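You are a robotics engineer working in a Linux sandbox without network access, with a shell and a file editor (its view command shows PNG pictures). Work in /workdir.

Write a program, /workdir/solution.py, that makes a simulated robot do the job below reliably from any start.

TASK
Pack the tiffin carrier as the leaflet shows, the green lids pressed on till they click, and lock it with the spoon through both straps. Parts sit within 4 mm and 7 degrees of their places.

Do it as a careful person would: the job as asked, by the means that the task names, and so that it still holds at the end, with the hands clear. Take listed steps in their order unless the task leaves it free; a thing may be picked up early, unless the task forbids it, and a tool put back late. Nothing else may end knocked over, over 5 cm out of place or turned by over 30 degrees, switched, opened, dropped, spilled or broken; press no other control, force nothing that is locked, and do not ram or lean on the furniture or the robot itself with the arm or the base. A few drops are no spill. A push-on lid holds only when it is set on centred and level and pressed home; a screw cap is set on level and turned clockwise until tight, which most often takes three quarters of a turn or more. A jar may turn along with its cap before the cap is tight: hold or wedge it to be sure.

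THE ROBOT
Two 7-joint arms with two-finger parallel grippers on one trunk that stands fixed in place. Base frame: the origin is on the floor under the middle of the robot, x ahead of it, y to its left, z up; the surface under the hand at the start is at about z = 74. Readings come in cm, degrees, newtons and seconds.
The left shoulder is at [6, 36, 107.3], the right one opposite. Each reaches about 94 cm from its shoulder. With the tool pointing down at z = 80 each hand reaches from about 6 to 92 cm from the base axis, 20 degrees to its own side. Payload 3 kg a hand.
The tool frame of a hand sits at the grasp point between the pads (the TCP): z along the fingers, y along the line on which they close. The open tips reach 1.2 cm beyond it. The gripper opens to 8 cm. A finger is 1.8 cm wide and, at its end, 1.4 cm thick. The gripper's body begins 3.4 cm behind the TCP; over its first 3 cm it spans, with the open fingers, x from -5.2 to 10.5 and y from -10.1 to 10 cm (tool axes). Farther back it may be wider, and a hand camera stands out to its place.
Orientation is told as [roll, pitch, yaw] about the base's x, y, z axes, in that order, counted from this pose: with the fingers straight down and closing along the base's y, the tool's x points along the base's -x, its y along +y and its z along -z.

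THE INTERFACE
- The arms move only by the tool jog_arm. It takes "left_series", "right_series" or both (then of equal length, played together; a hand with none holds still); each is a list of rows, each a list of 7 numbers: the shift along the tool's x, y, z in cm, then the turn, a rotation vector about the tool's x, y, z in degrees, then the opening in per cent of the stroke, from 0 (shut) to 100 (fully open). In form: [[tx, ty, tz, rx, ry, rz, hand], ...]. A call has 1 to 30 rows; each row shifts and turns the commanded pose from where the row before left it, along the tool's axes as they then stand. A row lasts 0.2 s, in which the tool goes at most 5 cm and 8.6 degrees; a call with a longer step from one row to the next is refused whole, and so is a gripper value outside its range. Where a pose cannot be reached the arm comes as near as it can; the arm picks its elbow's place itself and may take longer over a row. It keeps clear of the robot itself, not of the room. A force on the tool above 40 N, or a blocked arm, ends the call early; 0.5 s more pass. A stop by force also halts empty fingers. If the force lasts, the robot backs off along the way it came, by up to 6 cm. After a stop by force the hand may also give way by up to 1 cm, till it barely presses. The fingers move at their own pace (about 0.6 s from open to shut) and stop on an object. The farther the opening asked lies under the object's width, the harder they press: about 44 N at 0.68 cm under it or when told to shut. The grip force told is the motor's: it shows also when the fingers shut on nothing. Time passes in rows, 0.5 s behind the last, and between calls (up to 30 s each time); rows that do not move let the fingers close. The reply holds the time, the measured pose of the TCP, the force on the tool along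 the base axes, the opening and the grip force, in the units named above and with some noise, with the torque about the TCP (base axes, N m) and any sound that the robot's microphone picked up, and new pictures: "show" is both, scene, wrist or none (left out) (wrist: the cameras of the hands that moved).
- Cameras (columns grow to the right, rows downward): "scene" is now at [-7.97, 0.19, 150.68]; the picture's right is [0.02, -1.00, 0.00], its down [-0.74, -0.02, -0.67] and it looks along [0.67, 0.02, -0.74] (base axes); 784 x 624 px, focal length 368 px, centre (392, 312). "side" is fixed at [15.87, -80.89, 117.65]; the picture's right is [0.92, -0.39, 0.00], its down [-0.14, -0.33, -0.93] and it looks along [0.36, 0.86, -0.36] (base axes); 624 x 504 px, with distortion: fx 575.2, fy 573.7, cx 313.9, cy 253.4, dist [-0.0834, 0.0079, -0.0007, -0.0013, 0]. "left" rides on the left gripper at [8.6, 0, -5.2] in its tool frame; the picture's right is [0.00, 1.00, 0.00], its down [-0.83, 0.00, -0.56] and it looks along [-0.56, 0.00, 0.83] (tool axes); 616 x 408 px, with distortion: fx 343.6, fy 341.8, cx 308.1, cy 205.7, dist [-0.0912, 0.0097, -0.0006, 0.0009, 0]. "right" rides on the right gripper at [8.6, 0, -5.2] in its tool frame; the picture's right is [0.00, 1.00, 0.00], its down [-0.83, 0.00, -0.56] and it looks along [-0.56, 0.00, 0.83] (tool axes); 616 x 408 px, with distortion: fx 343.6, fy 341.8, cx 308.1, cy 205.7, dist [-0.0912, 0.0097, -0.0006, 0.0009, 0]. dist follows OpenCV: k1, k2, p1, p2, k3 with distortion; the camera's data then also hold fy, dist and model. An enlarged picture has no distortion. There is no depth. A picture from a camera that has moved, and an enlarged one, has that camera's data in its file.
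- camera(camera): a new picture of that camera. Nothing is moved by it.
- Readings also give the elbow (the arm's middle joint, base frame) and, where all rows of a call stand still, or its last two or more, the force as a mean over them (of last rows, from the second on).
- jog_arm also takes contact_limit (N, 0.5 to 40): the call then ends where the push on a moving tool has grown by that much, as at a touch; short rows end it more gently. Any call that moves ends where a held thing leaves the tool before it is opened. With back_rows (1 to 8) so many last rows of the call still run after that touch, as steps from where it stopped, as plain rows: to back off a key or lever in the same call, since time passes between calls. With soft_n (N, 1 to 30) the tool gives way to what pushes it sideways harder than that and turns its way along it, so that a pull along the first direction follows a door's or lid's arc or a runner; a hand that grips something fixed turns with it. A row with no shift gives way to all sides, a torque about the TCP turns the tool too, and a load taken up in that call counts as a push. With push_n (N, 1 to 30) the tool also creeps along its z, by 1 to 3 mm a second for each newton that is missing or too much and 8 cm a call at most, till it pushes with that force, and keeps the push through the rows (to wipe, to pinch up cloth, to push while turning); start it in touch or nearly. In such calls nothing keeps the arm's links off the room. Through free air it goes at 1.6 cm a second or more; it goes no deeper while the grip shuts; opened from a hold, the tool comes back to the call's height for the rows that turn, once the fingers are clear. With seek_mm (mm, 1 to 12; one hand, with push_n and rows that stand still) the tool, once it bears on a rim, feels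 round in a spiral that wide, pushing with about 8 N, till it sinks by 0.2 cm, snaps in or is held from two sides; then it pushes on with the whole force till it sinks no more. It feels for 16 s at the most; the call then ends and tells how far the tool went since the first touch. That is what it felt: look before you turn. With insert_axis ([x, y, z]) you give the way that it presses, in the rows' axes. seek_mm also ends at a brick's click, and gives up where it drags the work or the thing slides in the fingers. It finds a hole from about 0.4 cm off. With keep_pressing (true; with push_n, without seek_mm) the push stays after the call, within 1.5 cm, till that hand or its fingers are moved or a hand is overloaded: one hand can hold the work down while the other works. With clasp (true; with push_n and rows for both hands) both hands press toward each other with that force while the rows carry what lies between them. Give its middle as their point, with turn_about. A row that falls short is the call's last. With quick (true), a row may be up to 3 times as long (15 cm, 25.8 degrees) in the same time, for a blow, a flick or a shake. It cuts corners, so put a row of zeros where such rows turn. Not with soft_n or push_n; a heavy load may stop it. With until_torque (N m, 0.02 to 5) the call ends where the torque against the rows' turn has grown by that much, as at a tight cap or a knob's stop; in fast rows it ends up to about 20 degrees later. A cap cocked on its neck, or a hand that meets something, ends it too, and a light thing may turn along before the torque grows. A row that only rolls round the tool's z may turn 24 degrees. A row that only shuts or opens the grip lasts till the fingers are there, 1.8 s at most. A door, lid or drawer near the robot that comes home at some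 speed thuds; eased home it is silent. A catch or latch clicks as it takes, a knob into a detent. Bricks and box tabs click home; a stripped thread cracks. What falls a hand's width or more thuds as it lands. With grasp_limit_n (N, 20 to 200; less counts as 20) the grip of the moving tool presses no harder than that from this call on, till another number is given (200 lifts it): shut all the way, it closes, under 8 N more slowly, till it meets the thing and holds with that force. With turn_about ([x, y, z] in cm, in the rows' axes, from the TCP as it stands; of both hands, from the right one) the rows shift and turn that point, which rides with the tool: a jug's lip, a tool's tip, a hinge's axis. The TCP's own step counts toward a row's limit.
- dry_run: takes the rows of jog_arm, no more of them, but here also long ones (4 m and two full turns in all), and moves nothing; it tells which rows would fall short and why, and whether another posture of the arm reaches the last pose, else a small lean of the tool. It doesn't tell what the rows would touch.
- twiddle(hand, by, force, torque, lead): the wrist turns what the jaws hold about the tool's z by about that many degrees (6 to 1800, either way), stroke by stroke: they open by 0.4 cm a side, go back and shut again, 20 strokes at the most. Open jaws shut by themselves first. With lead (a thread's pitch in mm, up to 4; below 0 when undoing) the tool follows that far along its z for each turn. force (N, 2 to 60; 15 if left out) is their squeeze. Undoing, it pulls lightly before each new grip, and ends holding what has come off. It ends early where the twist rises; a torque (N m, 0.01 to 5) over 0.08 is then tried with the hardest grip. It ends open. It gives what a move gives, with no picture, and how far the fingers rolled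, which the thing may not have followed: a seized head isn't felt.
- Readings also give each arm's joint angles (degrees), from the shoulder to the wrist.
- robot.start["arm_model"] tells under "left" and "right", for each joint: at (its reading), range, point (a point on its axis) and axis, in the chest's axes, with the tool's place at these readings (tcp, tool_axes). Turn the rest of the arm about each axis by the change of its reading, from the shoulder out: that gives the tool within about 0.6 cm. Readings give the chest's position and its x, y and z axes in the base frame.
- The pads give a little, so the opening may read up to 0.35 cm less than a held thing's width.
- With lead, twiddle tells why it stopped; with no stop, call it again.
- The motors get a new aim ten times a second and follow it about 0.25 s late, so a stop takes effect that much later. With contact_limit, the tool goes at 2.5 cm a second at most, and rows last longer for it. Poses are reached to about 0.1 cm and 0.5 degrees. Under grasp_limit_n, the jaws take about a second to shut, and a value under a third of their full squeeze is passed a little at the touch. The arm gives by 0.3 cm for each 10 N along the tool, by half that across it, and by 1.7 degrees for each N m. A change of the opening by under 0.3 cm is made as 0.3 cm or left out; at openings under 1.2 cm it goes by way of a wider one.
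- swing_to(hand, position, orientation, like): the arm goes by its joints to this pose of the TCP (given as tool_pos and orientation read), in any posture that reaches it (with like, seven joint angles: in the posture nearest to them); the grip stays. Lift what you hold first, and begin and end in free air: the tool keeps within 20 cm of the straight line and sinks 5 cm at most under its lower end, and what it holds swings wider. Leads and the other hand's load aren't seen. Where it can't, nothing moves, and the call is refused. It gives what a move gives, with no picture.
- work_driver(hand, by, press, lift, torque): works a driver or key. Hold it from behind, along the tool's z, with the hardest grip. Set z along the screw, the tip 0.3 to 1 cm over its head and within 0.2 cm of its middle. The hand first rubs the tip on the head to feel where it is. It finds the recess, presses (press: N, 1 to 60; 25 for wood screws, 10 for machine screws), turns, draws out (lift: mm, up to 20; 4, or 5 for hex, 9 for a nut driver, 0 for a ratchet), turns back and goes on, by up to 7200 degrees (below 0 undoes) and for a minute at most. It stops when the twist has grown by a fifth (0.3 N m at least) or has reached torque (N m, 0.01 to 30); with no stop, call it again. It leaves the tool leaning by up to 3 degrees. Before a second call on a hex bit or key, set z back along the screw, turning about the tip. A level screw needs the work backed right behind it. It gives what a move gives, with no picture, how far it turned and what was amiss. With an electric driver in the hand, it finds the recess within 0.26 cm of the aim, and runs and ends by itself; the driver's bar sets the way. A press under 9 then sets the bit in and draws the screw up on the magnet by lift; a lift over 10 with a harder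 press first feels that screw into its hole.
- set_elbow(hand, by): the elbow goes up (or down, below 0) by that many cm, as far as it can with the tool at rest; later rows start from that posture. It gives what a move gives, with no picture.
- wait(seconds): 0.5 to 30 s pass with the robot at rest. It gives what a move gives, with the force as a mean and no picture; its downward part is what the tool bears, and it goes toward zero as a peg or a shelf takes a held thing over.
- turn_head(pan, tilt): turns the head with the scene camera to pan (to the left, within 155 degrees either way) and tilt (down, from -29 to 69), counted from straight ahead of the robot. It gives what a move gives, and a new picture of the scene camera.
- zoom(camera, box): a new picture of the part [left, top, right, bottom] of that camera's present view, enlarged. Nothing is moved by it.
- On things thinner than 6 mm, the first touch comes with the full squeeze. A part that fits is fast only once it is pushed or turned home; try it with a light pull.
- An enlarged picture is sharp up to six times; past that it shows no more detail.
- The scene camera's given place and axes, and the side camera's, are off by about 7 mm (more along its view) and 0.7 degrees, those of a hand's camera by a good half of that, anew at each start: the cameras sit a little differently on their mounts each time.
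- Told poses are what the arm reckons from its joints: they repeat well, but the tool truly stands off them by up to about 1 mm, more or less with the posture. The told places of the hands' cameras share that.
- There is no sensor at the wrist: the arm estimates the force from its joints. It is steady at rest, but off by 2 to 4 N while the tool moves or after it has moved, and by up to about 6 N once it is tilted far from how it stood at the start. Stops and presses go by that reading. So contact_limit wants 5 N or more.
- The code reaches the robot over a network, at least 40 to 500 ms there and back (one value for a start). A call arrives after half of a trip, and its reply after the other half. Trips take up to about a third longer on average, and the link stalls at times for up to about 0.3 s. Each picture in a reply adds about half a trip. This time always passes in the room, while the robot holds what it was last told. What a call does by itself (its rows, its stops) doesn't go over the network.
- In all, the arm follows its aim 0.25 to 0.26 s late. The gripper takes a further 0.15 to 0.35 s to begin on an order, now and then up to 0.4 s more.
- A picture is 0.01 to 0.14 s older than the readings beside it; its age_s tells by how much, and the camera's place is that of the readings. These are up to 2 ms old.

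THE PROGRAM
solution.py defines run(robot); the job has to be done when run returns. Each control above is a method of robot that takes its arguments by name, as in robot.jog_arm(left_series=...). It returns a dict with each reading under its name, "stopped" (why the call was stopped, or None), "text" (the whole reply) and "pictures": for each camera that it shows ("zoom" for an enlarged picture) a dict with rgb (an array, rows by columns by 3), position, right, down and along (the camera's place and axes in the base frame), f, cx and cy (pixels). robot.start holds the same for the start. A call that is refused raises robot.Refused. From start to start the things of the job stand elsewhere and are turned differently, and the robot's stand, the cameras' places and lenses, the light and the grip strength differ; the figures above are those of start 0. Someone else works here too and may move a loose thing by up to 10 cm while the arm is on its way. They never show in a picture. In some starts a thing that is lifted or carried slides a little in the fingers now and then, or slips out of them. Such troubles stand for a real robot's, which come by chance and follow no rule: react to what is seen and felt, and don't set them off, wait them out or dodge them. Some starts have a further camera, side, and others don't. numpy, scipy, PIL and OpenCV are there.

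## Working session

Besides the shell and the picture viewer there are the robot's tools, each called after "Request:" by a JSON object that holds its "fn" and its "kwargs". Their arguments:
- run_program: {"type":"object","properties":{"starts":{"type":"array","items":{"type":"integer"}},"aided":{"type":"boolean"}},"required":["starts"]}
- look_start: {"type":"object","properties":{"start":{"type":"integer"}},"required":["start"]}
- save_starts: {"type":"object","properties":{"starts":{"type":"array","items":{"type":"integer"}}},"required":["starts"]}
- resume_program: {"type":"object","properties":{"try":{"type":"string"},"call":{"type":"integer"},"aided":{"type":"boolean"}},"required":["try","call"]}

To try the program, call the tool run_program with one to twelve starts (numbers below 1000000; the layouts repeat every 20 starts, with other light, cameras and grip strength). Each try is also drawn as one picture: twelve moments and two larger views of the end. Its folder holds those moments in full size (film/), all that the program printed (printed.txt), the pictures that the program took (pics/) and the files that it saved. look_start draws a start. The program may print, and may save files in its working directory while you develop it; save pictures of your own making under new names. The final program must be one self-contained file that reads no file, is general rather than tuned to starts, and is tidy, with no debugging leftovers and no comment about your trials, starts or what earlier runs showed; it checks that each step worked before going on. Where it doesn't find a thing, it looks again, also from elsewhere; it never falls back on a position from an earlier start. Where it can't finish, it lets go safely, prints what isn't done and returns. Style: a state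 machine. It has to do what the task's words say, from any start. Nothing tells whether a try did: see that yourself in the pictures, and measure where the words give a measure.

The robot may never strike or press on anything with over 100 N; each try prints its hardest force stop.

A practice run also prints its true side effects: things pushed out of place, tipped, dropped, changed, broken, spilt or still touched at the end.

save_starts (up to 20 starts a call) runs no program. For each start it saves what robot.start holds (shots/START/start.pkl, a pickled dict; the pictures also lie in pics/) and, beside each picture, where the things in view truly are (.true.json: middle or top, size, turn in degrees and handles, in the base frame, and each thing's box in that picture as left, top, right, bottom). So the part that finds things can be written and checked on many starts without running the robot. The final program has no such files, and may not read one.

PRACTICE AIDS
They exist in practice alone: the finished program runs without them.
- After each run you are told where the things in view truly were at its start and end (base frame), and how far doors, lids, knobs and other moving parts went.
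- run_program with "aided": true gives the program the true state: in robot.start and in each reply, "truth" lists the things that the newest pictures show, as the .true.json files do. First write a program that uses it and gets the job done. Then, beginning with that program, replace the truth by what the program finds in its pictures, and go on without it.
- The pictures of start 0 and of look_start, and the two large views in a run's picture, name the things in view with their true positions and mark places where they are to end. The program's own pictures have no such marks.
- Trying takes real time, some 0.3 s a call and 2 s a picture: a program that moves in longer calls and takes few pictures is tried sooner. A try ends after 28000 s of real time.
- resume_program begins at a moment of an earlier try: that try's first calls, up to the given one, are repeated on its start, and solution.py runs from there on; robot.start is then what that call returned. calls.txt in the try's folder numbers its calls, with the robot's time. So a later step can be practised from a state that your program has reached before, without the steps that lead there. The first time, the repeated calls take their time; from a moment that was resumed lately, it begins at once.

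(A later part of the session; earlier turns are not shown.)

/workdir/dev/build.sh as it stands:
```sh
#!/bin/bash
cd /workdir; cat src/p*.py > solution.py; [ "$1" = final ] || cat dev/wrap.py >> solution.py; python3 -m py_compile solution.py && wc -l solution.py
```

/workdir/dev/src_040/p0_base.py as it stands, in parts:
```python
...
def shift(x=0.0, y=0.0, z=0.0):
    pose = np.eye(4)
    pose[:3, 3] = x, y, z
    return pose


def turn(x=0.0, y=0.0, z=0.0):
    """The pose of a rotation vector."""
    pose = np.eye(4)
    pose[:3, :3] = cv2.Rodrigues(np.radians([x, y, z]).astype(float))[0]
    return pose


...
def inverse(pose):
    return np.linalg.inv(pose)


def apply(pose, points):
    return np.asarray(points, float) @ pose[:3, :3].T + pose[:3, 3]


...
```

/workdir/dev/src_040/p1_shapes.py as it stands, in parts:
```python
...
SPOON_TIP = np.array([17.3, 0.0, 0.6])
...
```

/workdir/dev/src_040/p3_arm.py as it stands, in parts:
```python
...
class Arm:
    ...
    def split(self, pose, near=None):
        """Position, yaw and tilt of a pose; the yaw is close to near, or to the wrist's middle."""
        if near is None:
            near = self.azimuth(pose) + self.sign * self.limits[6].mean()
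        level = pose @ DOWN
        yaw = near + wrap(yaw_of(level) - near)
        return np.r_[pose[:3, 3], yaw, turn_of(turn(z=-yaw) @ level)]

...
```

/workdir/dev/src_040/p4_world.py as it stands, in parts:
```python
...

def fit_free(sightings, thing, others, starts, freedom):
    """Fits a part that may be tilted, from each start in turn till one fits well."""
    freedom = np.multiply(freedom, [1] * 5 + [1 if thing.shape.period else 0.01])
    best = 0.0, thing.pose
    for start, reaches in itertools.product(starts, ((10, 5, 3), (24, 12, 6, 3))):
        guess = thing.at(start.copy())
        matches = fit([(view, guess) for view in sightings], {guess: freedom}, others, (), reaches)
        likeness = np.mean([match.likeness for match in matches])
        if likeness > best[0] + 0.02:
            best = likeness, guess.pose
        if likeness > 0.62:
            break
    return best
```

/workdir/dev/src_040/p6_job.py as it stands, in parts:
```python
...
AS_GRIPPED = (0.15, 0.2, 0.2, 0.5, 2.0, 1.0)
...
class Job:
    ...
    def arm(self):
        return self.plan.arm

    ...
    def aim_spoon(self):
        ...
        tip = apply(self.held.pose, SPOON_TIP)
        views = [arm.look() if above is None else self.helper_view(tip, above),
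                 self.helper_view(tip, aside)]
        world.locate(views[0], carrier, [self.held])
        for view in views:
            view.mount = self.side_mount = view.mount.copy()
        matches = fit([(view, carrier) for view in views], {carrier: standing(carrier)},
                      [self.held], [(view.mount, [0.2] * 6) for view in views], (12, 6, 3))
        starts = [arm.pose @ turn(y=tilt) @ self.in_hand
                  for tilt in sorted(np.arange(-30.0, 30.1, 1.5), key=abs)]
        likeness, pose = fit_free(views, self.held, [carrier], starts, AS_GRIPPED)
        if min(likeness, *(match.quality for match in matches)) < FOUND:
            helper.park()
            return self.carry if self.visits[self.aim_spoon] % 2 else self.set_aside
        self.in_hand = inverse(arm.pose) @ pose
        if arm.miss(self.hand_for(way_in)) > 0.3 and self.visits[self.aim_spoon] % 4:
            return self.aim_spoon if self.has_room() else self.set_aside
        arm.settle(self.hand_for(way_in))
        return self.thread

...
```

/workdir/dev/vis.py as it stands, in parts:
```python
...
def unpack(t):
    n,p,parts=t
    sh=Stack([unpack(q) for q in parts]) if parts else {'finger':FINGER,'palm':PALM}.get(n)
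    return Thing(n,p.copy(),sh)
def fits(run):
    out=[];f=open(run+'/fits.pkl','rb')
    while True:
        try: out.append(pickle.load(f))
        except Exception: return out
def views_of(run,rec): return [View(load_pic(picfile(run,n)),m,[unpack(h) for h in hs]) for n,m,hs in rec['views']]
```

View /tmp/show.png

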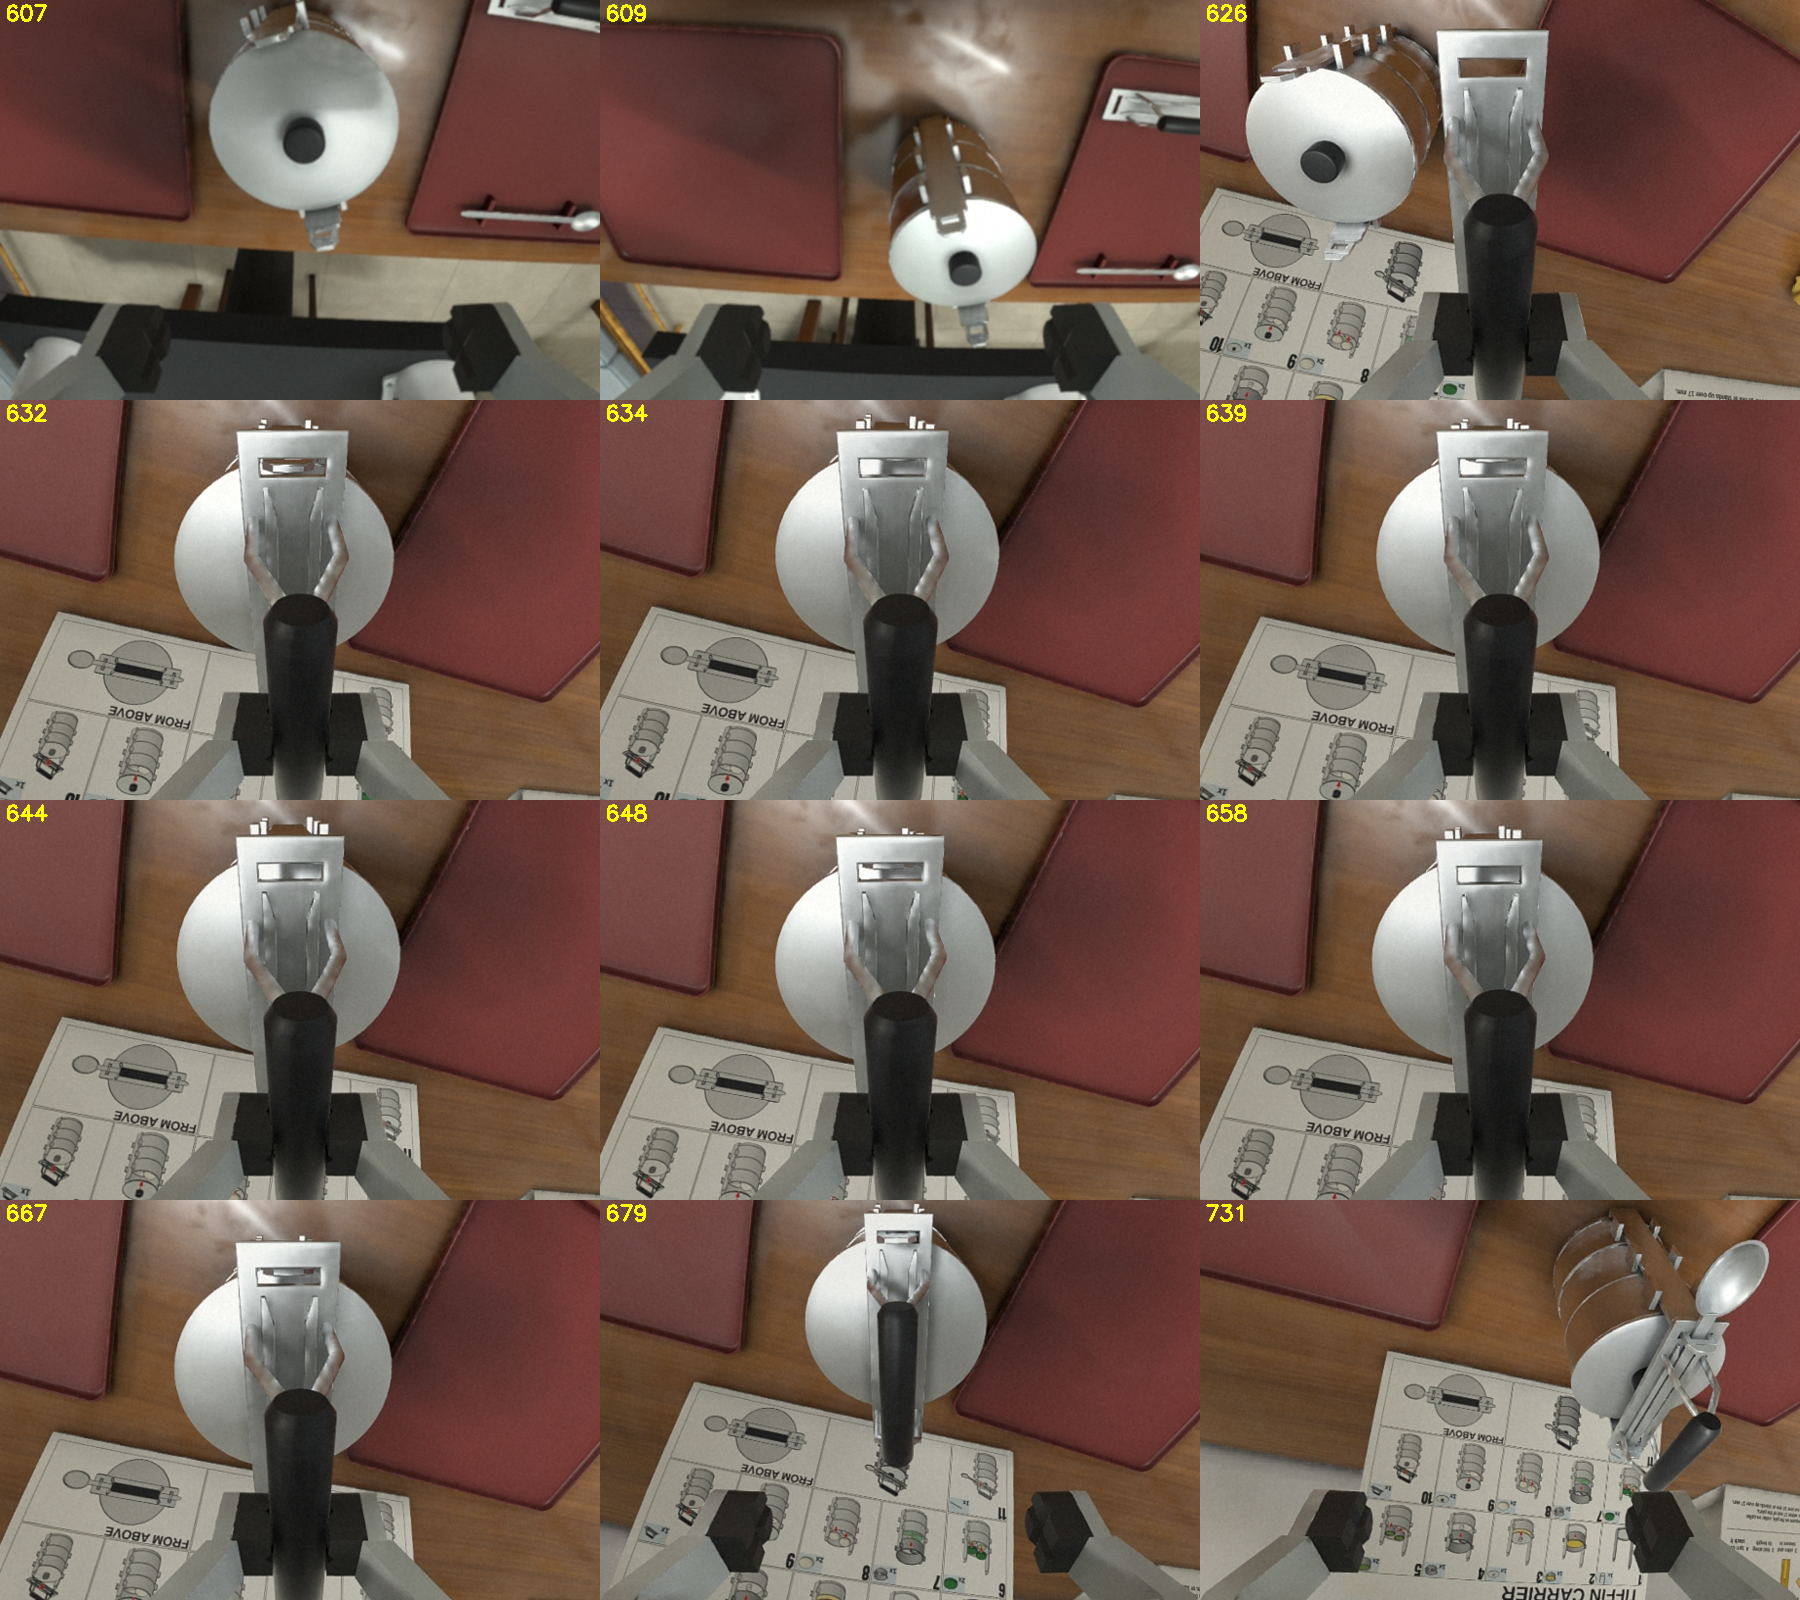

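```bash
cd /workdir; cat > /tmp/e.py <<'EOF'
def sub(p,old,new):
    s=open(p).read(); assert s.count(old)==1,(p,old,s.count(old)); open(p,'w').write(s.replace(old,new))
sub('src/p4_world.py','''def fit_free(sightings, thing, others, starts, freedom):
    """Fits a part that may be tilted, from each start in turn till one fits well."""''','''def fit_free(sightings, thing, others, starts, freedom, enough=0.62):
    """Fits a part that may be tilted, from each start in turn till the likeness is enough."""''')
sub('src/p4_world.py','''        if likeness > 0.62:''','''        if likeness > enough:''')
sub('src/p6_job.py','''        starts = [arm.pose @ turn(y=tilt) @ self.in_hand
                  for tilt in sorted(np.arange(-30.0, 30.1, 1.5), key=abs)]
        likeness, pose = fit_free(views, self.held, [carrier], starts, AS_GRIPPED)
''','''        # The shaft's upper edge can pass for its lower one, so every tilt is tried.
        starts = [arm.pose @ turn(y=tilt) @ self.in_hand for tilt in sorted(range(-30, 31), key=abs)]
        likeness, pose = fit_free(views, self.held, [carrier], starts, AS_GRIPPED, 1.0)
''')
EOF
python3 /tmp/e.py; awk 'length>100{print FILENAME": "FNR}' src/*.py
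```

```text
src/p6_job.py: 386
```

```bash
cd /workdir; cat > /tmp/e.py <<'EOF'
def sub(p,old,new):
    s=open(p).read(); assert s.count(old)==1,(p,old,s.count(old)); open(p,'w').write(s.replace(old,new))
sub('src/p6_job.py','''        starts = [arm.pose @ turn(y=tilt) @ self.in_hand for tilt in sorted(range(-30, 31), key=abs)]
''','''        tilts = sorted(range(-30, 31), key=abs)
        starts = [arm.pose @ turn(y=tilt) @ self.in_hand for tilt in tilts]
''')
EOF
python3 /tmp/e.py; cat > dev/t20.py <<'EOF'
from vis import *
import sys
runs=sorted(glob.glob('/workdir/runs/0[34]*/fits.pkl')); n=0
for f in runs[int(sys.argv[1])::2]:
    run=f[:-9]
    if run.split('/')[-1][:3] in ('030','031'): continue
    for r in fits(run):
        if r['tag']=='free' and r['state']=='aim_spoon':
            views=views_of(run,r)
            th=unpack(r['thing']); c=unpack(r['others'][0]); s0=r['start']
            t0=time.process_time()
            L,p=fit_free(views,th,[c],[s0@shift(z=.7)@turn(y=t)@shift(z=-.7) for t in sorted(range(-30,31),key=abs)],AS_GRIPPED,1.0)
            dt=time.process_time()-t0; n+=1
            tip=lambda p:apply(inverse(c.pose)@p,SPOON_TIP)-(0,0,17.38)
            d=tip(p)-tip(th.pose)
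            if np.abs(d[1:]).max()>.06 or abs(L-r['score'])>.02: print(run[-12:],'was %.2f'%r['score'],'best %.2f'%L,'dtip',np.round(d,2),'%.1fs'%dt,flush=True)
print(n,dt)
EOF
cd dev; (OMP_NUM_THREADS=1 python3 t20.py 0 > /tmp/o0.txt &  OMP_NUM_THREADS=1 python3 t20.py 1 > /tmp/o1.txt; wait); sort /tmp/o0.txt /tmp/o1.txt; cd ..; dev/build.sh
```

```text
037_start121 was 0.63 best 0.76 dtip [-0.04  0.09  0.37] 4.7s
037_start121 was 0.64 best 0.72 dtip [0.06 0.03 0.09] 4.4s
038_start128 was 0.65 best 0.77 dtip [0.02 0.12 0.37] 4.5s
35 4.400433945999993
51 4.561456848000006
2195 solution.py
```

Request:
{"fn": "run_program", "kwargs": {"starts": [155,156,157,158,159,160,161,162,163,164,165,166]}}

```text
start 155: the program ran to its end; ended at 1002 s after 575 calls; force stops 0; side effects: none; picture: runs/042_start155/film.png
truly, at the start (base frame, cm): tiffin carrier frame middle [57.4, -3.3, 83.3], turned -62.0 degrees; rice tin middle [45.1, 19.6, 77.0], turned -98.0 degrees; small inner plate middle [64.0, -39.5, 75.2], turned -90.0 degrees; empty tiffin tin middle [47.4, 35.8, 77.0], turned -98.0 degrees; empty tiffin tin middle [60.5, 17.4, 77.0], turned -98.0 degrees; tiffin lid middle [62.8, 33.6, 75.6], turned -98.0 degrees; tiffin handle middle [65.8, -23.9, 77.3], turned -90.0 degrees; long locking spoon middle [43.3, -30.8, 75.7], turned -90.0 degrees; chutney pot middle [50.3, -19.7, 75.7], turned -90.0 degrees; small white idli middle [73.5, -36.2, 75.1], turned 5.0 degrees; chutney pot middle [50.3, -27.2, 75.7], turned -90.0 degrees; small white idli middle [51.8, -42.2, 75.5], turned -90.0 degrees; green pot lid middle [58.1, -19.7, 74.9], turned -90.0 degrees; green pot lid middle [60.0, -29.5, 74.9], turned 85.0 degrees; tiffin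 leaflet middle [86.1, 0.1, 87.3], turned -92.0 degrees; tin tray middle [53.9, 26.6, 74.7], turned -98.0 degrees
truly, at the end (base frame, cm): tiffin carrier frame middle [57.5, -3.3, 83.3], turned -60.0 degrees; rice tin middle [57.6, -3.3, 77.0], turned -60.0 degrees; small inner plate middle [57.6, -3.2, 78.0], turned -31.0 degrees; empty tiffin tin middle [57.6, -3.3, 86.2], turned -60.0 degrees; empty tiffin tin middle [57.5, -3.3, 81.6], turned -59.0 degrees; tiffin lid middle [57.7, -3.2, 89.4], turned -140.0 degrees; tiffin handle middle [57.6, -3.3, 93.7], turned 120.0 degrees; long locking spoon middle [58.6, -5.1, 91.1], turned -60.0 degrees; chutney pot middle [58.7, -5.5, 80.9], turned -73.0 degrees; small white idli middle [58.7, -5.4, 85.3], turned 123.0 degrees; chutney pot middle [56.3, -1.1, 80.9], turned -74.0 degrees; small white idli middle [56.2, -1.1, 85.3], turned 122.0 degrees; green pot lid middle [58.7, -5.5, 82.3], turned -75.0 degrees; green pot lid middle [56.3, -1.1, 82.2], turned -160.0 degrees; yellow t-shirt middle [60.4, 71.7, 76.8], its own corners (two of the hem, then the upper outer ends) [[58.1, 66.6, 74.1], [52.6, 76.8, 74.2], [52.2, 76.1, 74.2], [65.1, 69.3, 74.1]], the middle of its top edge [66.2, 76.5, 74.5], 19% lying open
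The carrier is packed and locked.
t=1002 cpu=108 calls=575

start 156: the program ran to its end; ended at 1379 s after 647 calls; force stops 1, the hardest at 43 N; side effects: none; picture: runs/042_start156/film.png
truly, at the start (base frame, cm): tiffin carrier frame middle [45.3, -1.3, 83.3], turned -86.0 degrees; rice tin middle [35.2, 19.5, 77.0], turned -98.0 degrees; small inner plate middle [54.0, -34.5, 75.2], turned -90.0 degrees; empty tiffin tin middle [37.6, 35.8, 77.0], turned -98.0 degrees; empty tiffin tin middle [53.0, 16.5, 77.0], turned 69.0 degrees; tiffin lid middle [53.1, 33.5, 75.6], turned -98.0 degrees; tiffin handle middle [55.8, -18.9, 77.3], turned -90.0 degrees; long locking spoon middle [33.3, -25.8, 75.7], turned -90.0 degrees; chutney pot middle [40.3, -14.7, 75.7], turned -90.0 degrees; small white idli middle [41.8, -29.7, 75.5], turned -90.0 degrees; chutney pot middle [63.7, -33.7, 75.3], turned -25.0 degrees; small white idli middle [41.8, -37.2, 75.5], turned -90.0 degrees; green pot lid middle [48.1, -14.7, 74.9], turned -90.0 degrees; green pot lid middle [48.1, -22.2, 74.9], turned -90.0 degrees; tiffin leaflet middle [74.2, -3.3, 87.3], turned -89.0 degrees; lunch tray middle [44.8, -25.7, 74.9], turned -90.0 degrees
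truly, at the end (base frame, cm): tiffin carrier frame middle [45.5, -1.3, 83.3], turned -85.0 degrees; rice tin middle [45.4, -1.2, 77.0], turned -85.0 degrees; small inner plate middle [45.4, -1.2, 78.0], turned -100.0 degrees; empty tiffin tin middle [45.5, -1.2, 86.2], turned -85.0 degrees; empty tiffin tin middle [45.5, -1.2, 81.6], turned 95.0 degrees; tiffin lid middle [45.4, -1.1, 89.4], turned 176.0 degrees; tiffin handle middle [45.5, -1.2, 93.7], turned -85.0 degrees; long locking spoon middle [45.8, -3.5, 91.1], turned -85.0 degrees; chutney pot middle [45.8, -3.6, 80.9], turned 79.0 degrees; small white idli middle [45.3, 1.3, 85.3], turned 65.0 degrees; chutney pot middle [45.2, 1.2, 80.9], turned 81.0 degrees; small white idli middle [45.7, -4.0, 85.3], turned -85.0 degrees; green pot lid middle [45.2, 1.3, 82.3], turned -130.0 degrees; green pot lid middle [45.8, -3.6, 82.2], turned -175.0 degrees; yellow t-shirt middle [50.4, 76.7, 76.8], its own corners (two of the hem, then the upper outer ends) [[48.1, 71.6, 74.1], [42.6, 81.8, 74.2], [42.2, 81.1, 74.2], [55.1, 74.3, 74.1]], the middle of its top edge [56.2, 81.5, 74.5], 19% lying open
set_aside idli #436; The tiffin lid did not go home.
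set_aside tiffin lid #519; The handle did not go home.
The carrier is packed and locked.
t=1379 cpu=110 calls=647

start 157: the program ran to its end; ended at 1157 s after 582 calls; force stops 0; side effects: none; picture: runs/042_start157/film.png
truly, at the start (base frame, cm): tiffin carrier frame middle [52.6, -11.7, 83.3], turned 4.0 degrees; rice tin middle [40.7, 5.1, 77.0], turned -89.0 degrees; small inner plate middle [57.5, -44.3, 75.2], turned -114.0 degrees; empty tiffin tin middle [40.5, 21.5, 77.0], turned -89.0 degrees; empty tiffin tin middle [56.3, 5.3, 77.0], turned -89.0 degrees; tiffin lid middle [56.1, 21.7, 75.6], turned -89.0 degrees; tiffin handle middle [60.8, -28.9, 77.3], turned -90.0 degrees; long locking spoon middle [38.3, -35.8, 75.7], turned -90.0 degrees; chutney pot middle [45.3, -24.7, 75.7], turned -90.0 degrees; small white idli middle [46.8, -39.7, 75.5], turned -90.0 degrees; chutney pot middle [45.3, -32.2, 75.7], turned -90.0 degrees; small white idli middle [46.8, -47.2, 75.5], turned -90.0 degrees; green pot lid middle [53.1, -24.7, 74.9], turned -90.0 degrees; green pot lid middle [72.2, -39.4, 74.5], turned -143.0 degrees; tin tray middle [48.4, 13.4, 74.7], turned -89.0 degrees; lunch tray middle [49.8, -35.7, 74.9], turned -90.0 degrees
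truly, at the end (base frame, cm): tiffin carrier frame middle [52.6, -12.0, 83.3], turned 3.0 degrees; rice tin middle [52.7, -12.0, 77.0], turned 3.0 degrees; small inner plate middle [52.7, -12.0, 78.0], turned 169.0 degrees; empty tiffin tin middle [40.5, 21.5, 77.0], turned -89.0 degrees; empty tiffin tin middle [52.6, -12.1, 81.6], turned 3.0 degrees; tiffin lid middle [56.1, 21.7, 75.6], turned -89.0 degrees; tiffin handle middle [60.8, -28.9, 77.3], turned -90.0 degrees; long locking spoon middle [38.3, -35.8, 75.7], turned -90.0 degrees; chutney pot middle [50.0, -12.3, 80.9], turned 168.0 degrees; small white idli middle [46.8, -39.7, 75.5], turned -90.0 degrees; chutney pot middle [55.1, -12.0, 80.9], turned 116.0 degrees; small white idli middle [46.8, -47.2, 75.5], turned -90.0 degrees; green pot lid middle [53.1, -24.7, 74.9], turned -90.0 degrees; green pot lid middle [49.9, -12.4, 82.8], turned -149.0 degrees; yellow t-shirt middle [55.4, 66.7, 76.8], its own corners (two of the hem, then the upper outer ends) [[53.1, 61.6, 74.1], [47.6, 71.8, 74.2], [47.2, 71.1, 74.2], [60.1, 64.3, 74.1]], the middle of its top edge [61.2, 71.5, 74.5], 19% lying open
set_aside inner plate #99; set_aside inner plate #120; The green lid slipped out of the hand.
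give_up green lid #581; Not done: green lid, green lid, empty tin, idli, idli, tiffin lid, handle, spoon
t=1157 cpu=95 calls=582

start 158: the program ran to its end; ended at 1689 s after 935 calls; force stops 0; side effects: none; picture: runs/042_start158/film.png
truly, at the start (base frame, cm): tiffin carrier frame middle [67.6, -8.5, 83.3], turned 8.0 degrees; rice tin middle [51.8, 8.9, 77.0], turned -90.0 degrees; small inner plate middle [69.0, -44.5, 75.2], turned -90.0 degrees; empty tiffin tin middle [51.9, 25.3, 77.0], turned -90.0 degrees; empty tiffin tin middle [67.4, 8.7, 77.0], turned -90.0 degrees; tiffin lid middle [65.2, 25.3, 75.6], turned 94.0 degrees; tiffin handle middle [70.8, -28.9, 77.3], turned -90.0 degrees; long locking spoon middle [48.3, -35.8, 75.7], turned -90.0 degrees; chutney pot middle [55.3, -24.7, 75.7], turned -90.0 degrees; small white idli middle [56.8, -39.7, 75.5], turned -90.0 degrees; chutney pot middle [55.3, -32.2, 75.7], turned -90.0 degrees; small white idli middle [56.8, -47.2, 75.5], turned -90.0 degrees; green pot lid middle [63.1, -24.7, 74.9], turned -90.0 degrees; green pot lid middle [63.1, -32.2, 74.9], turned -90.0 degrees; lunch tray middle [59.8, -35.7, 74.9], turned -90.0 degrees; tin tray middle [59.6, 17.0, 74.7], turned -90.0 degrees
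truly, at the end (base frame, cm): tiffin carrier frame middle [67.6, -8.5, 83.3], turned 4.0 degrees; rice tin middle [67.7, -8.5, 77.0], turned -176.0 degrees; small inner plate middle [67.9, -8.5, 78.0], turned 34.0 degrees; empty tiffin tin middle [67.6, -8.4, 86.2], turned 4.0 degrees; empty tiffin tin middle [67.7, -8.5, 81.6], turned -176.0 degrees; tiffin lid middle [67.6, -8.5, 89.4], turned -37.0 degrees; tiffin handle middle [65.7, -27.2, 75.8], turned -96.0 degrees; long locking spoon middle [48.3, -35.8, 75.7], turned -90.0 degrees; chutney pot middle [70.1, -8.4, 80.9], turned -11.0 degrees; small white idli middle [70.3, -8.3, 85.3], turned 34.0 degrees; chutney pot middle [65.0, -8.7, 80.9], turned -56.0 degrees; small white idli middle [65.0, -8.7, 85.3], turned -177.0 degrees; green pot lid middle [65.0, -8.7, 82.2], turned 168.0 degrees; green pot lid middle [70.1, -8.4, 82.2], turned -55.0 degrees
The handle slipped out of the hand.
search handle #513; rescue; search handle #563; rescue; rescue; rescue; rescue; rescue; rescue; rescue; rescue; give_up handle #933; Not done: handle, spoon
t=1689 cpu=429 calls=935

start 159: the program ran to its end; ended at 1124 s after 602 calls; force stops 0; side effects: none; picture: runs/042_start159/film.png
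truly, at the start (base frame, cm): tiffin carrier frame middle [61.8, -2.5, 83.3], turned -142.0 degrees; rice tin middle [50.0, 19.2, 77.0], turned -95.0 degrees; small inner plate middle [68.8, -36.9, 75.2], turned 174.0 degrees; empty tiffin tin middle [51.5, 35.6, 77.0], turned -95.0 degrees; empty tiffin tin middle [65.5, 17.8, 77.0], turned -95.0 degrees; tiffin lid middle [67.1, 34.1, 75.6], turned -95.0 degrees; tiffin handle middle [70.4, -22.3, 77.3], turned -88.0 degrees; long locking spoon middle [48.1, -29.9, 75.7], turned -88.0 degrees; chutney pot middle [54.8, -18.6, 75.7], turned -88.0 degrees; small white idli middle [56.6, -29.4, 75.5], turned 59.0 degrees; chutney pot middle [64.6, -26.6, 75.7], turned -15.0 degrees; small white idli middle [56.9, -41.0, 75.5], turned -88.0 degrees; green pot lid middle [62.5, -18.3, 74.9], turned -88.0 degrees; green pot lid middle [80.6, -31.2, 74.5], turned 18.0 degrees; lunch tray middle [59.6, -29.4, 74.9], turned -88.0 degrees; tin tray middle [58.5, 26.7, 74.7], turned -95.0 degrees
truly, at the end (base frame, cm): tiffin carrier frame middle [61.9, -2.6, 83.3], turned -142.0 degrees; rice tin middle [62.0, -2.5, 77.0], turned 38.0 degrees; small inner plate middle [61.9, -2.5, 78.0], turned 152.0 degrees; empty tiffin tin middle [61.9, -2.5, 86.2], turned -142.0 degrees; empty tiffin tin middle [62.0, -2.5, 81.6], turned -142.0 degrees; tiffin lid middle [61.9, -2.6, 89.4], turned -57.0 degrees; tiffin handle middle [61.9, -2.5, 93.7], turned -142.0 degrees; long locking spoon middle [60.2, -3.7, 91.1], turned -142.0 degrees; chutney pot middle [63.9, -1.1, 80.9], turned 25.0 degrees; small white idli middle [63.9, -1.0, 85.3], turned -98.0 degrees; chutney pot middle [60.0, -4.0, 80.9], turned -141.0 degrees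; small white idli middle [60.0, -4.1, 85.3], turned -142.0 degrees; green pot lid middle [60.1, -4.0, 82.3], turned -155.0 degrees; green pot lid middle [63.9, -1.1, 82.2], turned 57.0 degrees
set_aside rice tin #66; The carrier is packed and locked.
t=1124 cpu=110 calls=602

start 160: the program ran to its end; ended at 1001 s after 565 calls; force stops 0; side effects: none; picture: runs/042_start160/film.png
truly, at the start (base frame, cm): tiffin carrier frame middle [61.7, 0.0, 83.3], turned 105.0 degrees; rice tin middle [46.0, 21.1, 77.0], turned -93.0 degrees; small inner plate middle [64.0, -34.5, 75.2], turned -90.0 degrees; empty tiffin tin middle [46.8, 37.5, 77.0], turned -93.0 degrees; empty tiffin tin middle [63.9, 20.8, 77.0], turned -77.0 degrees; tiffin lid middle [62.9, 39.1, 75.6], turned -175.0 degrees; tiffin handle middle [65.8, -18.9, 77.3], turned -90.0 degrees; long locking spoon middle [43.3, -25.8, 75.7], turned -90.0 degrees; chutney pot middle [50.3, -14.7, 75.7], turned -90.0 degrees; small white idli middle [51.8, -29.7, 75.5], turned -90.0 degrees; chutney pot middle [50.3, -22.2, 75.7], turned -90.0 degrees; small white idli middle [51.8, -37.2, 75.5], turned -90.0 degrees; green pot lid middle [58.1, -14.7, 74.9], turned -90.0 degrees; green pot lid middle [73.5, -23.9, 74.5], turned -95.0 degrees; tin tray middle [54.2, 28.9, 74.7], turned -93.0 degrees; lunch tray middle [54.8, -25.7, 74.9], turned -90.0 degrees
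truly, at the end (base frame, cm): tiffin carrier frame middle [61.7, 0.0, 83.3], turned 106.0 degrees; rice tin middle [61.7, 0.0, 77.0], turned -74.0 degrees; small inner plate middle [61.6, 0.1, 78.0], turned -41.0 degrees; empty tiffin tin middle [61.6, 0.1, 81.6], turned 106.0 degrees; empty tiffin tin middle [61.6, 0.0, 86.2], turned -74.0 degrees; tiffin lid middle [61.7, 0.1, 89.4], turned 156.0 degrees; tiffin handle middle [61.6, 0.0, 93.7], turned -74.0 degrees; long locking spoon middle [62.2, -2.0, 91.1], turned -74.0 degrees; chutney pot middle [62.4, -2.2, 80.9], turned -88.0 degrees; small white idli middle [60.9, 2.6, 85.3], turned 135.0 degrees; chutney pot middle [60.8, 2.5, 80.9], turned -58.0 degrees; small white idli middle [62.3, -2.4, 85.3], turned -74.0 degrees; green pot lid middle [62.4, -2.3, 82.3], turned 61.0 degrees; green pot lid middle [60.8, 2.5, 82.2], turned -171.0 degrees; yellow t-shirt middle [60.4, 76.7, 76.8], its own corners (two of the hem, then the upper outer ends) [[58.1, 71.6, 74.1], [52.6, 81.8, 74.2], [52.2, 81.1, 74.2], [65.1, 74.3, 74.1]], the middle of its top edge [66.2, 81.5, 74.5], 19% lying open
The carrier is packed and locked.
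t=1001 cpu=108 calls=565

start 161: the program ran to its end; ended at 1078 s after 593 calls; force stops 0; side effects: none; picture: runs/042_start161/film.png
truly, at the start (base frame, cm): tiffin carrier frame middle [55.1, -2.6, 83.3], turned -175.0 degrees; rice tin middle [43.0, 14.4, 77.0], turned -89.0 degrees; small inner plate middle [59.0, -39.5, 75.2], turned -90.0 degrees; empty tiffin tin middle [42.7, 30.8, 77.0], turned -89.0 degrees; empty tiffin tin middle [58.6, 14.7, 77.0], turned -89.0 degrees; tiffin lid middle [58.3, 31.1, 75.6], turned -89.0 degrees; tiffin handle middle [60.8, -23.9, 77.3], turned -90.0 degrees; long locking spoon middle [38.3, -30.8, 75.7], turned -90.0 degrees; chutney pot middle [45.3, -19.7, 75.7], turned -90.0 degrees; small white idli middle [46.8, -34.7, 75.5], turned -90.0 degrees; chutney pot middle [71.6, -34.5, 75.3], turned 140.0 degrees; small white idli middle [46.8, -42.2, 75.5], turned -90.0 degrees; green pot lid middle [53.1, -19.7, 74.9], turned -90.0 degrees; green pot lid middle [53.4, -30.2, 74.9], turned -113.0 degrees; tin tray middle [50.7, 22.8, 74.7], turned -89.0 degrees; lunch tray middle [49.8, -30.7, 74.9], turned -90.0 degrees
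truly, at the end (base frame, cm): tiffin carrier frame middle [55.1, -2.5, 83.3], turned -170.0 degrees; rice tin middle [55.2, -2.5, 77.0], turned 10.0 degrees; small inner plate middle [55.2, -2.5, 78.0], turned 40.0 degrees; empty tiffin tin middle [55.1, -2.5, 86.2], turned 10.0 degrees; empty tiffin tin middle [55.2, -2.4, 81.6], turned 10.0 degrees; tiffin lid middle [55.1, -2.6, 89.4], turned -64.0 degrees; tiffin handle middle [55.1, -2.5, 93.7], turned -170.0 degrees; long locking spoon middle [52.9, -2.8, 91.1], turned -170.0 degrees; chutney pot middle [57.8, -2.0, 80.9], turned -5.0 degrees; small white idli middle [52.6, -2.9, 85.3], turned -140.0 degrees; chutney pot middle [52.7, -2.9, 80.9], turned -149.0 degrees; small white idli middle [57.6, -2.1, 85.3], turned -170.0 degrees; green pot lid middle [57.8, -2.0, 82.3], turned -6.0 degrees; green pot lid middle [52.7, -2.9, 82.3], turned 78.0 degrees; yellow t-shirt middle [55.4, 71.7, 76.8], its own corners (two of the hem, then the upper outer ends) [[53.1, 66.6, 74.1], [47.6, 76.8, 74.2], [47.2, 76.1, 74.2], [60.1, 69.3, 74.1]], the middle of its top edge [61.2, 76.5, 74.5], 19% lying open
search chutney pot #166; The carrier is packed and locked.
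t=1078 cpu=117 calls=593

start 162: the program ran to its end; ended at 1073 s after 588 calls; force stops 0; side effects: none; picture: runs/042_start162/film.png
truly, at the start (base frame, cm): tiffin carrier frame middle [54.8, -4.2, 83.3], turned 79.0 degrees; rice tin middle [45.5, 16.1, 77.0], turned -95.0 degrees; small inner plate middle [63.0, -39.3, 75.2], turned -89.0 degrees; empty tiffin tin middle [46.9, 32.4, 77.0], turned -95.0 degrees; empty tiffin tin middle [61.0, 14.7, 77.0], turned -95.0 degrees; tiffin lid middle [60.5, 32.8, 75.6], turned 98.0 degrees; tiffin handle middle [64.5, -23.7, 77.3], turned -89.0 degrees; long locking spoon middle [42.2, -31.0, 75.7], turned -89.0 degrees; chutney pot middle [49.0, -19.7, 75.7], turned -89.0 degrees; small white idli middle [50.7, -34.7, 75.5], turned -89.0 degrees; chutney pot middle [54.8, -27.1, 75.7], turned 32.0 degrees; small white idli middle [50.9, -42.2, 75.5], turned -89.0 degrees; green pot lid middle [56.8, -19.6, 74.9], turned -89.0 degrees; green pot lid middle [74.8, -31.0, 74.5], turned 60.0 degrees; tin tray middle [53.9, 23.6, 74.7], turned -95.0 degrees; lunch tray middle [53.7, -30.7, 74.9], turned -89.0 degrees
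truly, at the end (base frame, cm): tiffin carrier frame middle [54.8, -4.2, 83.3], turned 79.0 degrees; rice tin middle [54.8, -4.1, 77.0], turned -101.0 degrees; small inner plate middle [54.8, -4.1, 78.0], turned -70.0 degrees; empty tiffin tin middle [54.8, -4.2, 86.2], turned -101.0 degrees; empty tiffin tin middle [54.7, -4.2, 81.6], turned -101.0 degrees; tiffin lid middle [54.9, -4.1, 89.4], turned 42.0 degrees; tiffin handle middle [54.7, -4.1, 93.7], turned -101.0 degrees; long locking spoon middle [54.3, -6.3, 91.1], turned -101.0 degrees; chutney pot middle [55.3, -1.7, 80.9], turned -115.0 degrees; small white idli middle [55.2, -1.5, 85.3], turned 50.0 degrees; chutney pot middle [54.1, -6.7, 80.9], turned 51.0 degrees; small white idli middle [54.3, -6.7, 85.3], turned -100.0 degrees; green pot lid middle [54.2, -6.7, 82.3], turned 40.0 degrees; green pot lid middle [55.3, -1.7, 82.3], turned 141.0 degrees; yellow t-shirt middle [60.4, 71.7, 76.8], its own corners (two of the hem, then the upper outer ends) [[58.1, 66.6, 74.1], [52.6, 76.8, 74.2], [52.2, 76.1, 74.2], [65.1, 69.3, 74.1]], the middle of its top edge [66.2, 76.5, 74.5], 19% lying open
The empty tin slipped out of the hand.
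search empty tin #351; The carrier is packed and locked.
t=1072 cpu=114 calls=588

start 163: the program ran to its end; ended at 1071 s after 573 calls; force stops 0; side effects: none; picture: runs/042_start163/film.png
truly, at the start (base frame, cm): tiffin carrier frame middle [50.1, -17.9, 83.3], turned 94.0 degrees; rice tin middle [36.5, 2.4, 77.0], turned -93.0 degrees; small inner plate middle [54.0, -54.5, 75.2], turned -90.0 degrees; empty tiffin tin middle [37.3, 18.8, 77.0], turned -93.0 degrees; empty tiffin tin middle [52.1, 1.6, 77.0], turned -93.0 degrees; tiffin lid middle [52.8, 18.0, 75.6], turned -93.0 degrees; tiffin handle middle [57.3, -39.7, 77.3], turned -103.0 degrees; long locking spoon middle [33.3, -45.8, 75.7], turned -90.0 degrees; chutney pot middle [40.3, -34.7, 75.7], turned -90.0 degrees; small white idli middle [44.0, -50.6, 75.5], turned -179.0 degrees; chutney pot middle [40.3, -42.2, 75.7], turned -90.0 degrees; small white idli middle [41.8, -57.2, 75.5], turned -90.0 degrees; green pot lid middle [48.1, -34.7, 74.9], turned -90.0 degrees; green pot lid middle [48.7, -43.2, 74.9], turned -70.0 degrees; lunch tray middle [44.8, -45.7, 74.9], turned -90.0 degrees; tin tray middle [44.7, 10.2, 74.7], turned -93.0 degrees
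truly, at the end (base frame, cm): tiffin carrier frame middle [50.2, -17.9, 83.3], turned 93.0 degrees; rice tin middle [50.1, -18.0, 77.0], turned -87.0 degrees; small inner plate middle [50.1, -18.0, 78.0], turned -57.0 degrees; empty tiffin tin middle [50.3, -17.9, 86.2], turned -87.0 degrees; empty tiffin tin middle [50.2, -17.9, 81.6], turned -86.0 degrees; tiffin lid middle [50.3, -18.0, 89.4], turned 150.0 degrees; tiffin handle middle [50.2, -17.9, 93.7], turned -87.0 degrees; long locking spoon middle [50.4, -20.0, 91.1], turned -86.0 degrees; chutney pot middle [50.3, -20.4, 80.9], turned -105.0 degrees; small white idli middle [50.4, -20.4, 85.3], turned -131.0 degrees; chutney pot middle [50.1, -15.5, 80.9], turned -118.0 degrees; small white idli middle [50.1, -15.4, 85.3], turned -87.0 degrees; green pot lid middle [50.2, -15.5, 82.3], turned -116.0 degrees; green pot lid middle [50.3, -20.4, 82.3], turned 144.0 degrees; yellow t-shirt middle [50.4, 56.7, 76.8], its own corners (two of the hem, then the upper outer ends) [[48.1, 51.6, 74.1], [42.6, 61.8, 74.2], [42.2, 61.1, 74.2], [55.1, 54.3, 74.1]], the middle of its top edge [56.2, 61.5, 74.5], 19% lying open; lunch tray middle [44.8, -45.7, 74.9], turned -90.0 degrees
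search rice tin #44; The carrier is packed and locked.
t=1071 cpu=105 calls=573

start 164: the program ran to its end; ended at 1036 s after 582 calls; force stops 0; side effects: none; picture: runs/042_start164/film.png
truly, at the start (base frame, cm): tiffin carrier frame middle [67.5, 0.6, 83.3], turned -91.0 degrees; rice tin middle [51.3, 20.1, 77.0], turned -93.0 degrees; small inner plate middle [69.1, -34.7, 75.2], turned -92.0 degrees; empty tiffin tin middle [52.0, 36.4, 77.0], turned -93.0 degrees; empty tiffin tin middle [67.0, 18.3, 77.0], turned -21.0 degrees; tiffin lid middle [69.8, 36.8, 75.6], turned -168.0 degrees; tiffin handle middle [72.2, -20.1, 77.3], turned 71.0 degrees; long locking spoon middle [48.7, -25.3, 75.7], turned -92.0 degrees; chutney pot middle [56.1, -14.4, 75.7], turned -92.0 degrees; small white idli middle [59.0, -29.2, 75.5], turned -83.0 degrees; chutney pot middle [55.9, -21.9, 75.7], turned -92.0 degrees; small white idli middle [56.8, -36.9, 75.5], turned -92.0 degrees; green pot lid middle [63.9, -14.7, 74.9], turned -92.0 degrees; green pot lid middle [63.7, -22.2, 74.9], turned -92.0 degrees; lunch tray middle [60.2, -25.6, 74.9], turned -92.0 degrees; tin tray middle [59.4, 27.9, 74.7], turned -93.0 degrees
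truly, at the end (base frame, cm): tiffin carrier frame middle [67.4, 0.6, 83.3], turned -92.0 degrees; rice tin middle [67.4, 0.6, 77.0], turned -92.0 degrees; small inner plate middle [67.3, 0.6, 78.0], turned 116.0 degrees; empty tiffin tin middle [67.3, 0.7, 81.6], turned 88.0 degrees; empty tiffin tin middle [67.3, 0.6, 86.2], turned 88.0 degrees; tiffin lid middle [67.4, 0.6, 89.4], turned 71.0 degrees; tiffin handle middle [67.4, 0.6, 93.7], turned 88.0 degrees; long locking spoon middle [67.4, -1.6, 91.1], turned -92.0 degrees; chutney pot middle [67.1, -1.8, 80.9], turned -94.0 degrees; small white idli middle [67.3, 3.1, 85.3], turned 140.0 degrees; chutney pot middle [67.2, 3.3, 80.9], turned -124.0 degrees; small white idli middle [67.2, -2.0, 85.3], turned -93.0 degrees; green pot lid middle [67.1, -1.8, 82.2], turned 57.0 degrees; green pot lid middle [67.2, 3.3, 82.2], turned 40.0 degrees
The carrier is packed and locked.
t=1036 cpu=107 calls=582

start 165: the program ran to its end; ended at 1114 s after 594 calls; force stops 0; side effects: none; picture: runs/042_start165/film.png
truly, at the start (base frame, cm): tiffin carrier frame middle [46.8, -14.8, 83.3], turned 135.0 degrees; rice tin middle [42.0, 4.1, 77.0], turned -90.0 degrees; small inner plate middle [59.0, -49.5, 75.2], turned -90.0 degrees; empty tiffin tin middle [42.0, 20.5, 77.0], turned -90.0 degrees; empty tiffin tin middle [57.6, 4.1, 77.0], turned -90.0 degrees; tiffin lid middle [59.4, 22.7, 75.6], turned 2.0 degrees; tiffin handle middle [60.8, -33.9, 77.3], turned -90.0 degrees; long locking spoon middle [38.3, -40.8, 75.7], turned -90.0 degrees; chutney pot middle [45.3, -29.7, 75.7], turned -90.0 degrees; small white idli middle [46.8, -44.7, 75.5], turned -90.0 degrees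; chutney pot middle [45.3, -37.2, 75.7], turned -90.0 degrees; small white idli middle [46.8, -52.2, 75.5], turned -90.0 degrees; green pot lid middle [53.1, -29.7, 74.9], turned -90.0 degrees; green pot lid middle [54.8, -39.0, 74.9], turned 171.0 degrees; lunch tray middle [49.8, -40.7, 74.9], turned -90.0 degrees; tin tray middle [49.8, 12.3, 74.7], turned -90.0 degrees
truly, at the end (base frame, cm): tiffin carrier frame middle [46.8, -14.7, 83.3], turned 134.0 degrees; rice tin middle [46.7, -14.7, 77.0], turned 133.0 degrees; small inner plate middle [46.9, -14.7, 78.0], turned 176.0 degrees; empty tiffin tin middle [46.7, -14.7, 86.2], turned -45.0 degrees; empty tiffin tin middle [46.8, -14.6, 81.6], turned 134.0 degrees; tiffin lid middle [46.8, -14.7, 89.4], turned -9.0 degrees; tiffin handle middle [46.7, -14.7, 93.7], turned -47.0 degrees; long locking spoon middle [48.2, -16.3, 91.1], turned -47.0 degrees; chutney pot middle [48.4, -16.5, 80.9], turned -61.0 degrees; small white idli middle [45.0, -13.0, 85.3], turned 163.0 degrees; chutney pot middle [45.1, -12.7, 80.9], turned -106.0 degrees; small white idli middle [48.4, -16.5, 85.3], turned -46.0 degrees; green pot lid middle [48.4, -16.5, 82.3], turned -61.0 degrees; green pot lid middle [45.1, -12.7, 82.2], turned -57.0 degrees; yellow t-shirt middle [55.4, 61.7, 76.8], its own corners (two of the hem, then the upper outer ends) [[53.1, 56.6, 74.1], [47.6, 66.8, 74.2], [47.2, 66.1, 74.2], [60.1, 59.3, 74.1]], the middle of its top edge [61.2, 66.5, 74.5], 19% lying open; lunch tray middle [49.8, -40.7, 74.9], turned -90.0 degrees
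search rice tin #44; search tiffin lid #468; The carrier is packed and locked.
t=1114 cpu=114 calls=594

start 166: the program ran to its end; ended at 1238 s after 647 calls; force stops 0; side effects: none; picture: runs/042_start166/film.png
truly, at the start (base frame, cm): tiffin carrier frame middle [53.8, -10.6, 83.3], turned 19.0 degrees; rice tin middle [37.4, 10.2, 77.0], turned -93.0 degrees; small inner plate middle [54.0, -44.5, 75.2], turned -90.0 degrees; empty tiffin tin middle [38.3, 26.5, 77.0], turned -93.0 degrees; empty tiffin tin middle [53.0, 9.3, 77.0], turned -93.0 degrees; tiffin lid middle [53.8, 25.7, 75.6], turned -93.0 degrees; tiffin handle middle [55.8, -28.9, 77.3], turned -90.0 degrees; long locking spoon middle [33.3, -35.8, 75.7], turned -90.0 degrees; chutney pot middle [40.3, -24.7, 75.7], turned -90.0 degrees; small white idli middle [41.8, -39.7, 75.5], turned -90.0 degrees; chutney pot middle [40.3, -32.2, 75.7], turned -90.0 degrees; small white idli middle [41.8, -47.2, 75.5], turned -90.0 degrees; green pot lid middle [48.1, -24.7, 74.9], turned -90.0 degrees; green pot lid middle [48.1, -32.2, 74.9], turned -90.0 degrees; lunch tray middle [44.8, -35.7, 74.9], turned -90.0 degrees; tiffin leaflet middle [76.9, -3.0, 87.3], turned -95.0 degrees
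truly, at the end (base frame, cm): tiffin carrier frame middle [53.8, -10.5, 83.3], turned 20.0 degrees; rice tin middle [53.8, -10.5, 77.0], turned 20.0 degrees; small inner plate middle [53.9, -10.5, 78.0], turned -130.0 degrees; empty tiffin tin middle [53.8, -10.5, 86.2], turned 21.0 degrees; empty tiffin tin middle [53.8, -10.4, 81.6], turned 20.0 degrees; tiffin lid middle [53.9, -10.4, 89.4], turned -103.0 degrees; tiffin handle middle [53.8, -10.5, 93.7], turned -160.0 degrees; long locking spoon middle [51.9, -11.1, 91.1], turned -160.0 degrees; chutney pot middle [51.5, -11.3, 80.9], turned -145.0 degrees; small white idli middle [56.1, -9.6, 85.3], turned 66.0 degrees; chutney pot middle [56.2, -9.6, 80.9], turned 140.0 degrees; small white idli middle [51.3, -11.4, 85.3], turned -70.0 degrees; green pot lid middle [56.2, -9.6, 82.3], turned 5.0 degrees; green pot lid middle [51.5, -11.3, 82.3], turned 51.0 degrees; yellow t-shirt middle [50.4, 66.7, 76.8], its own corners (two of the hem, then the upper outer ends) [[48.1, 61.6, 74.1], [42.6, 71.8, 74.2], [42.2, 71.1, 74.2], [55.1, 64.3, 74.1]], the middle of its top edge [56.2, 71.5, 74.5], 19% lying open; lunch tray middle [44.8, -35.7, 74.9], turned -90.0 degrees
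The empty tin slipped out of the hand.
search empty tin #125; set_aside empty tin #147; search idli #487; The carrier is packed and locked.
t=1238 cpu=109 calls=647
```

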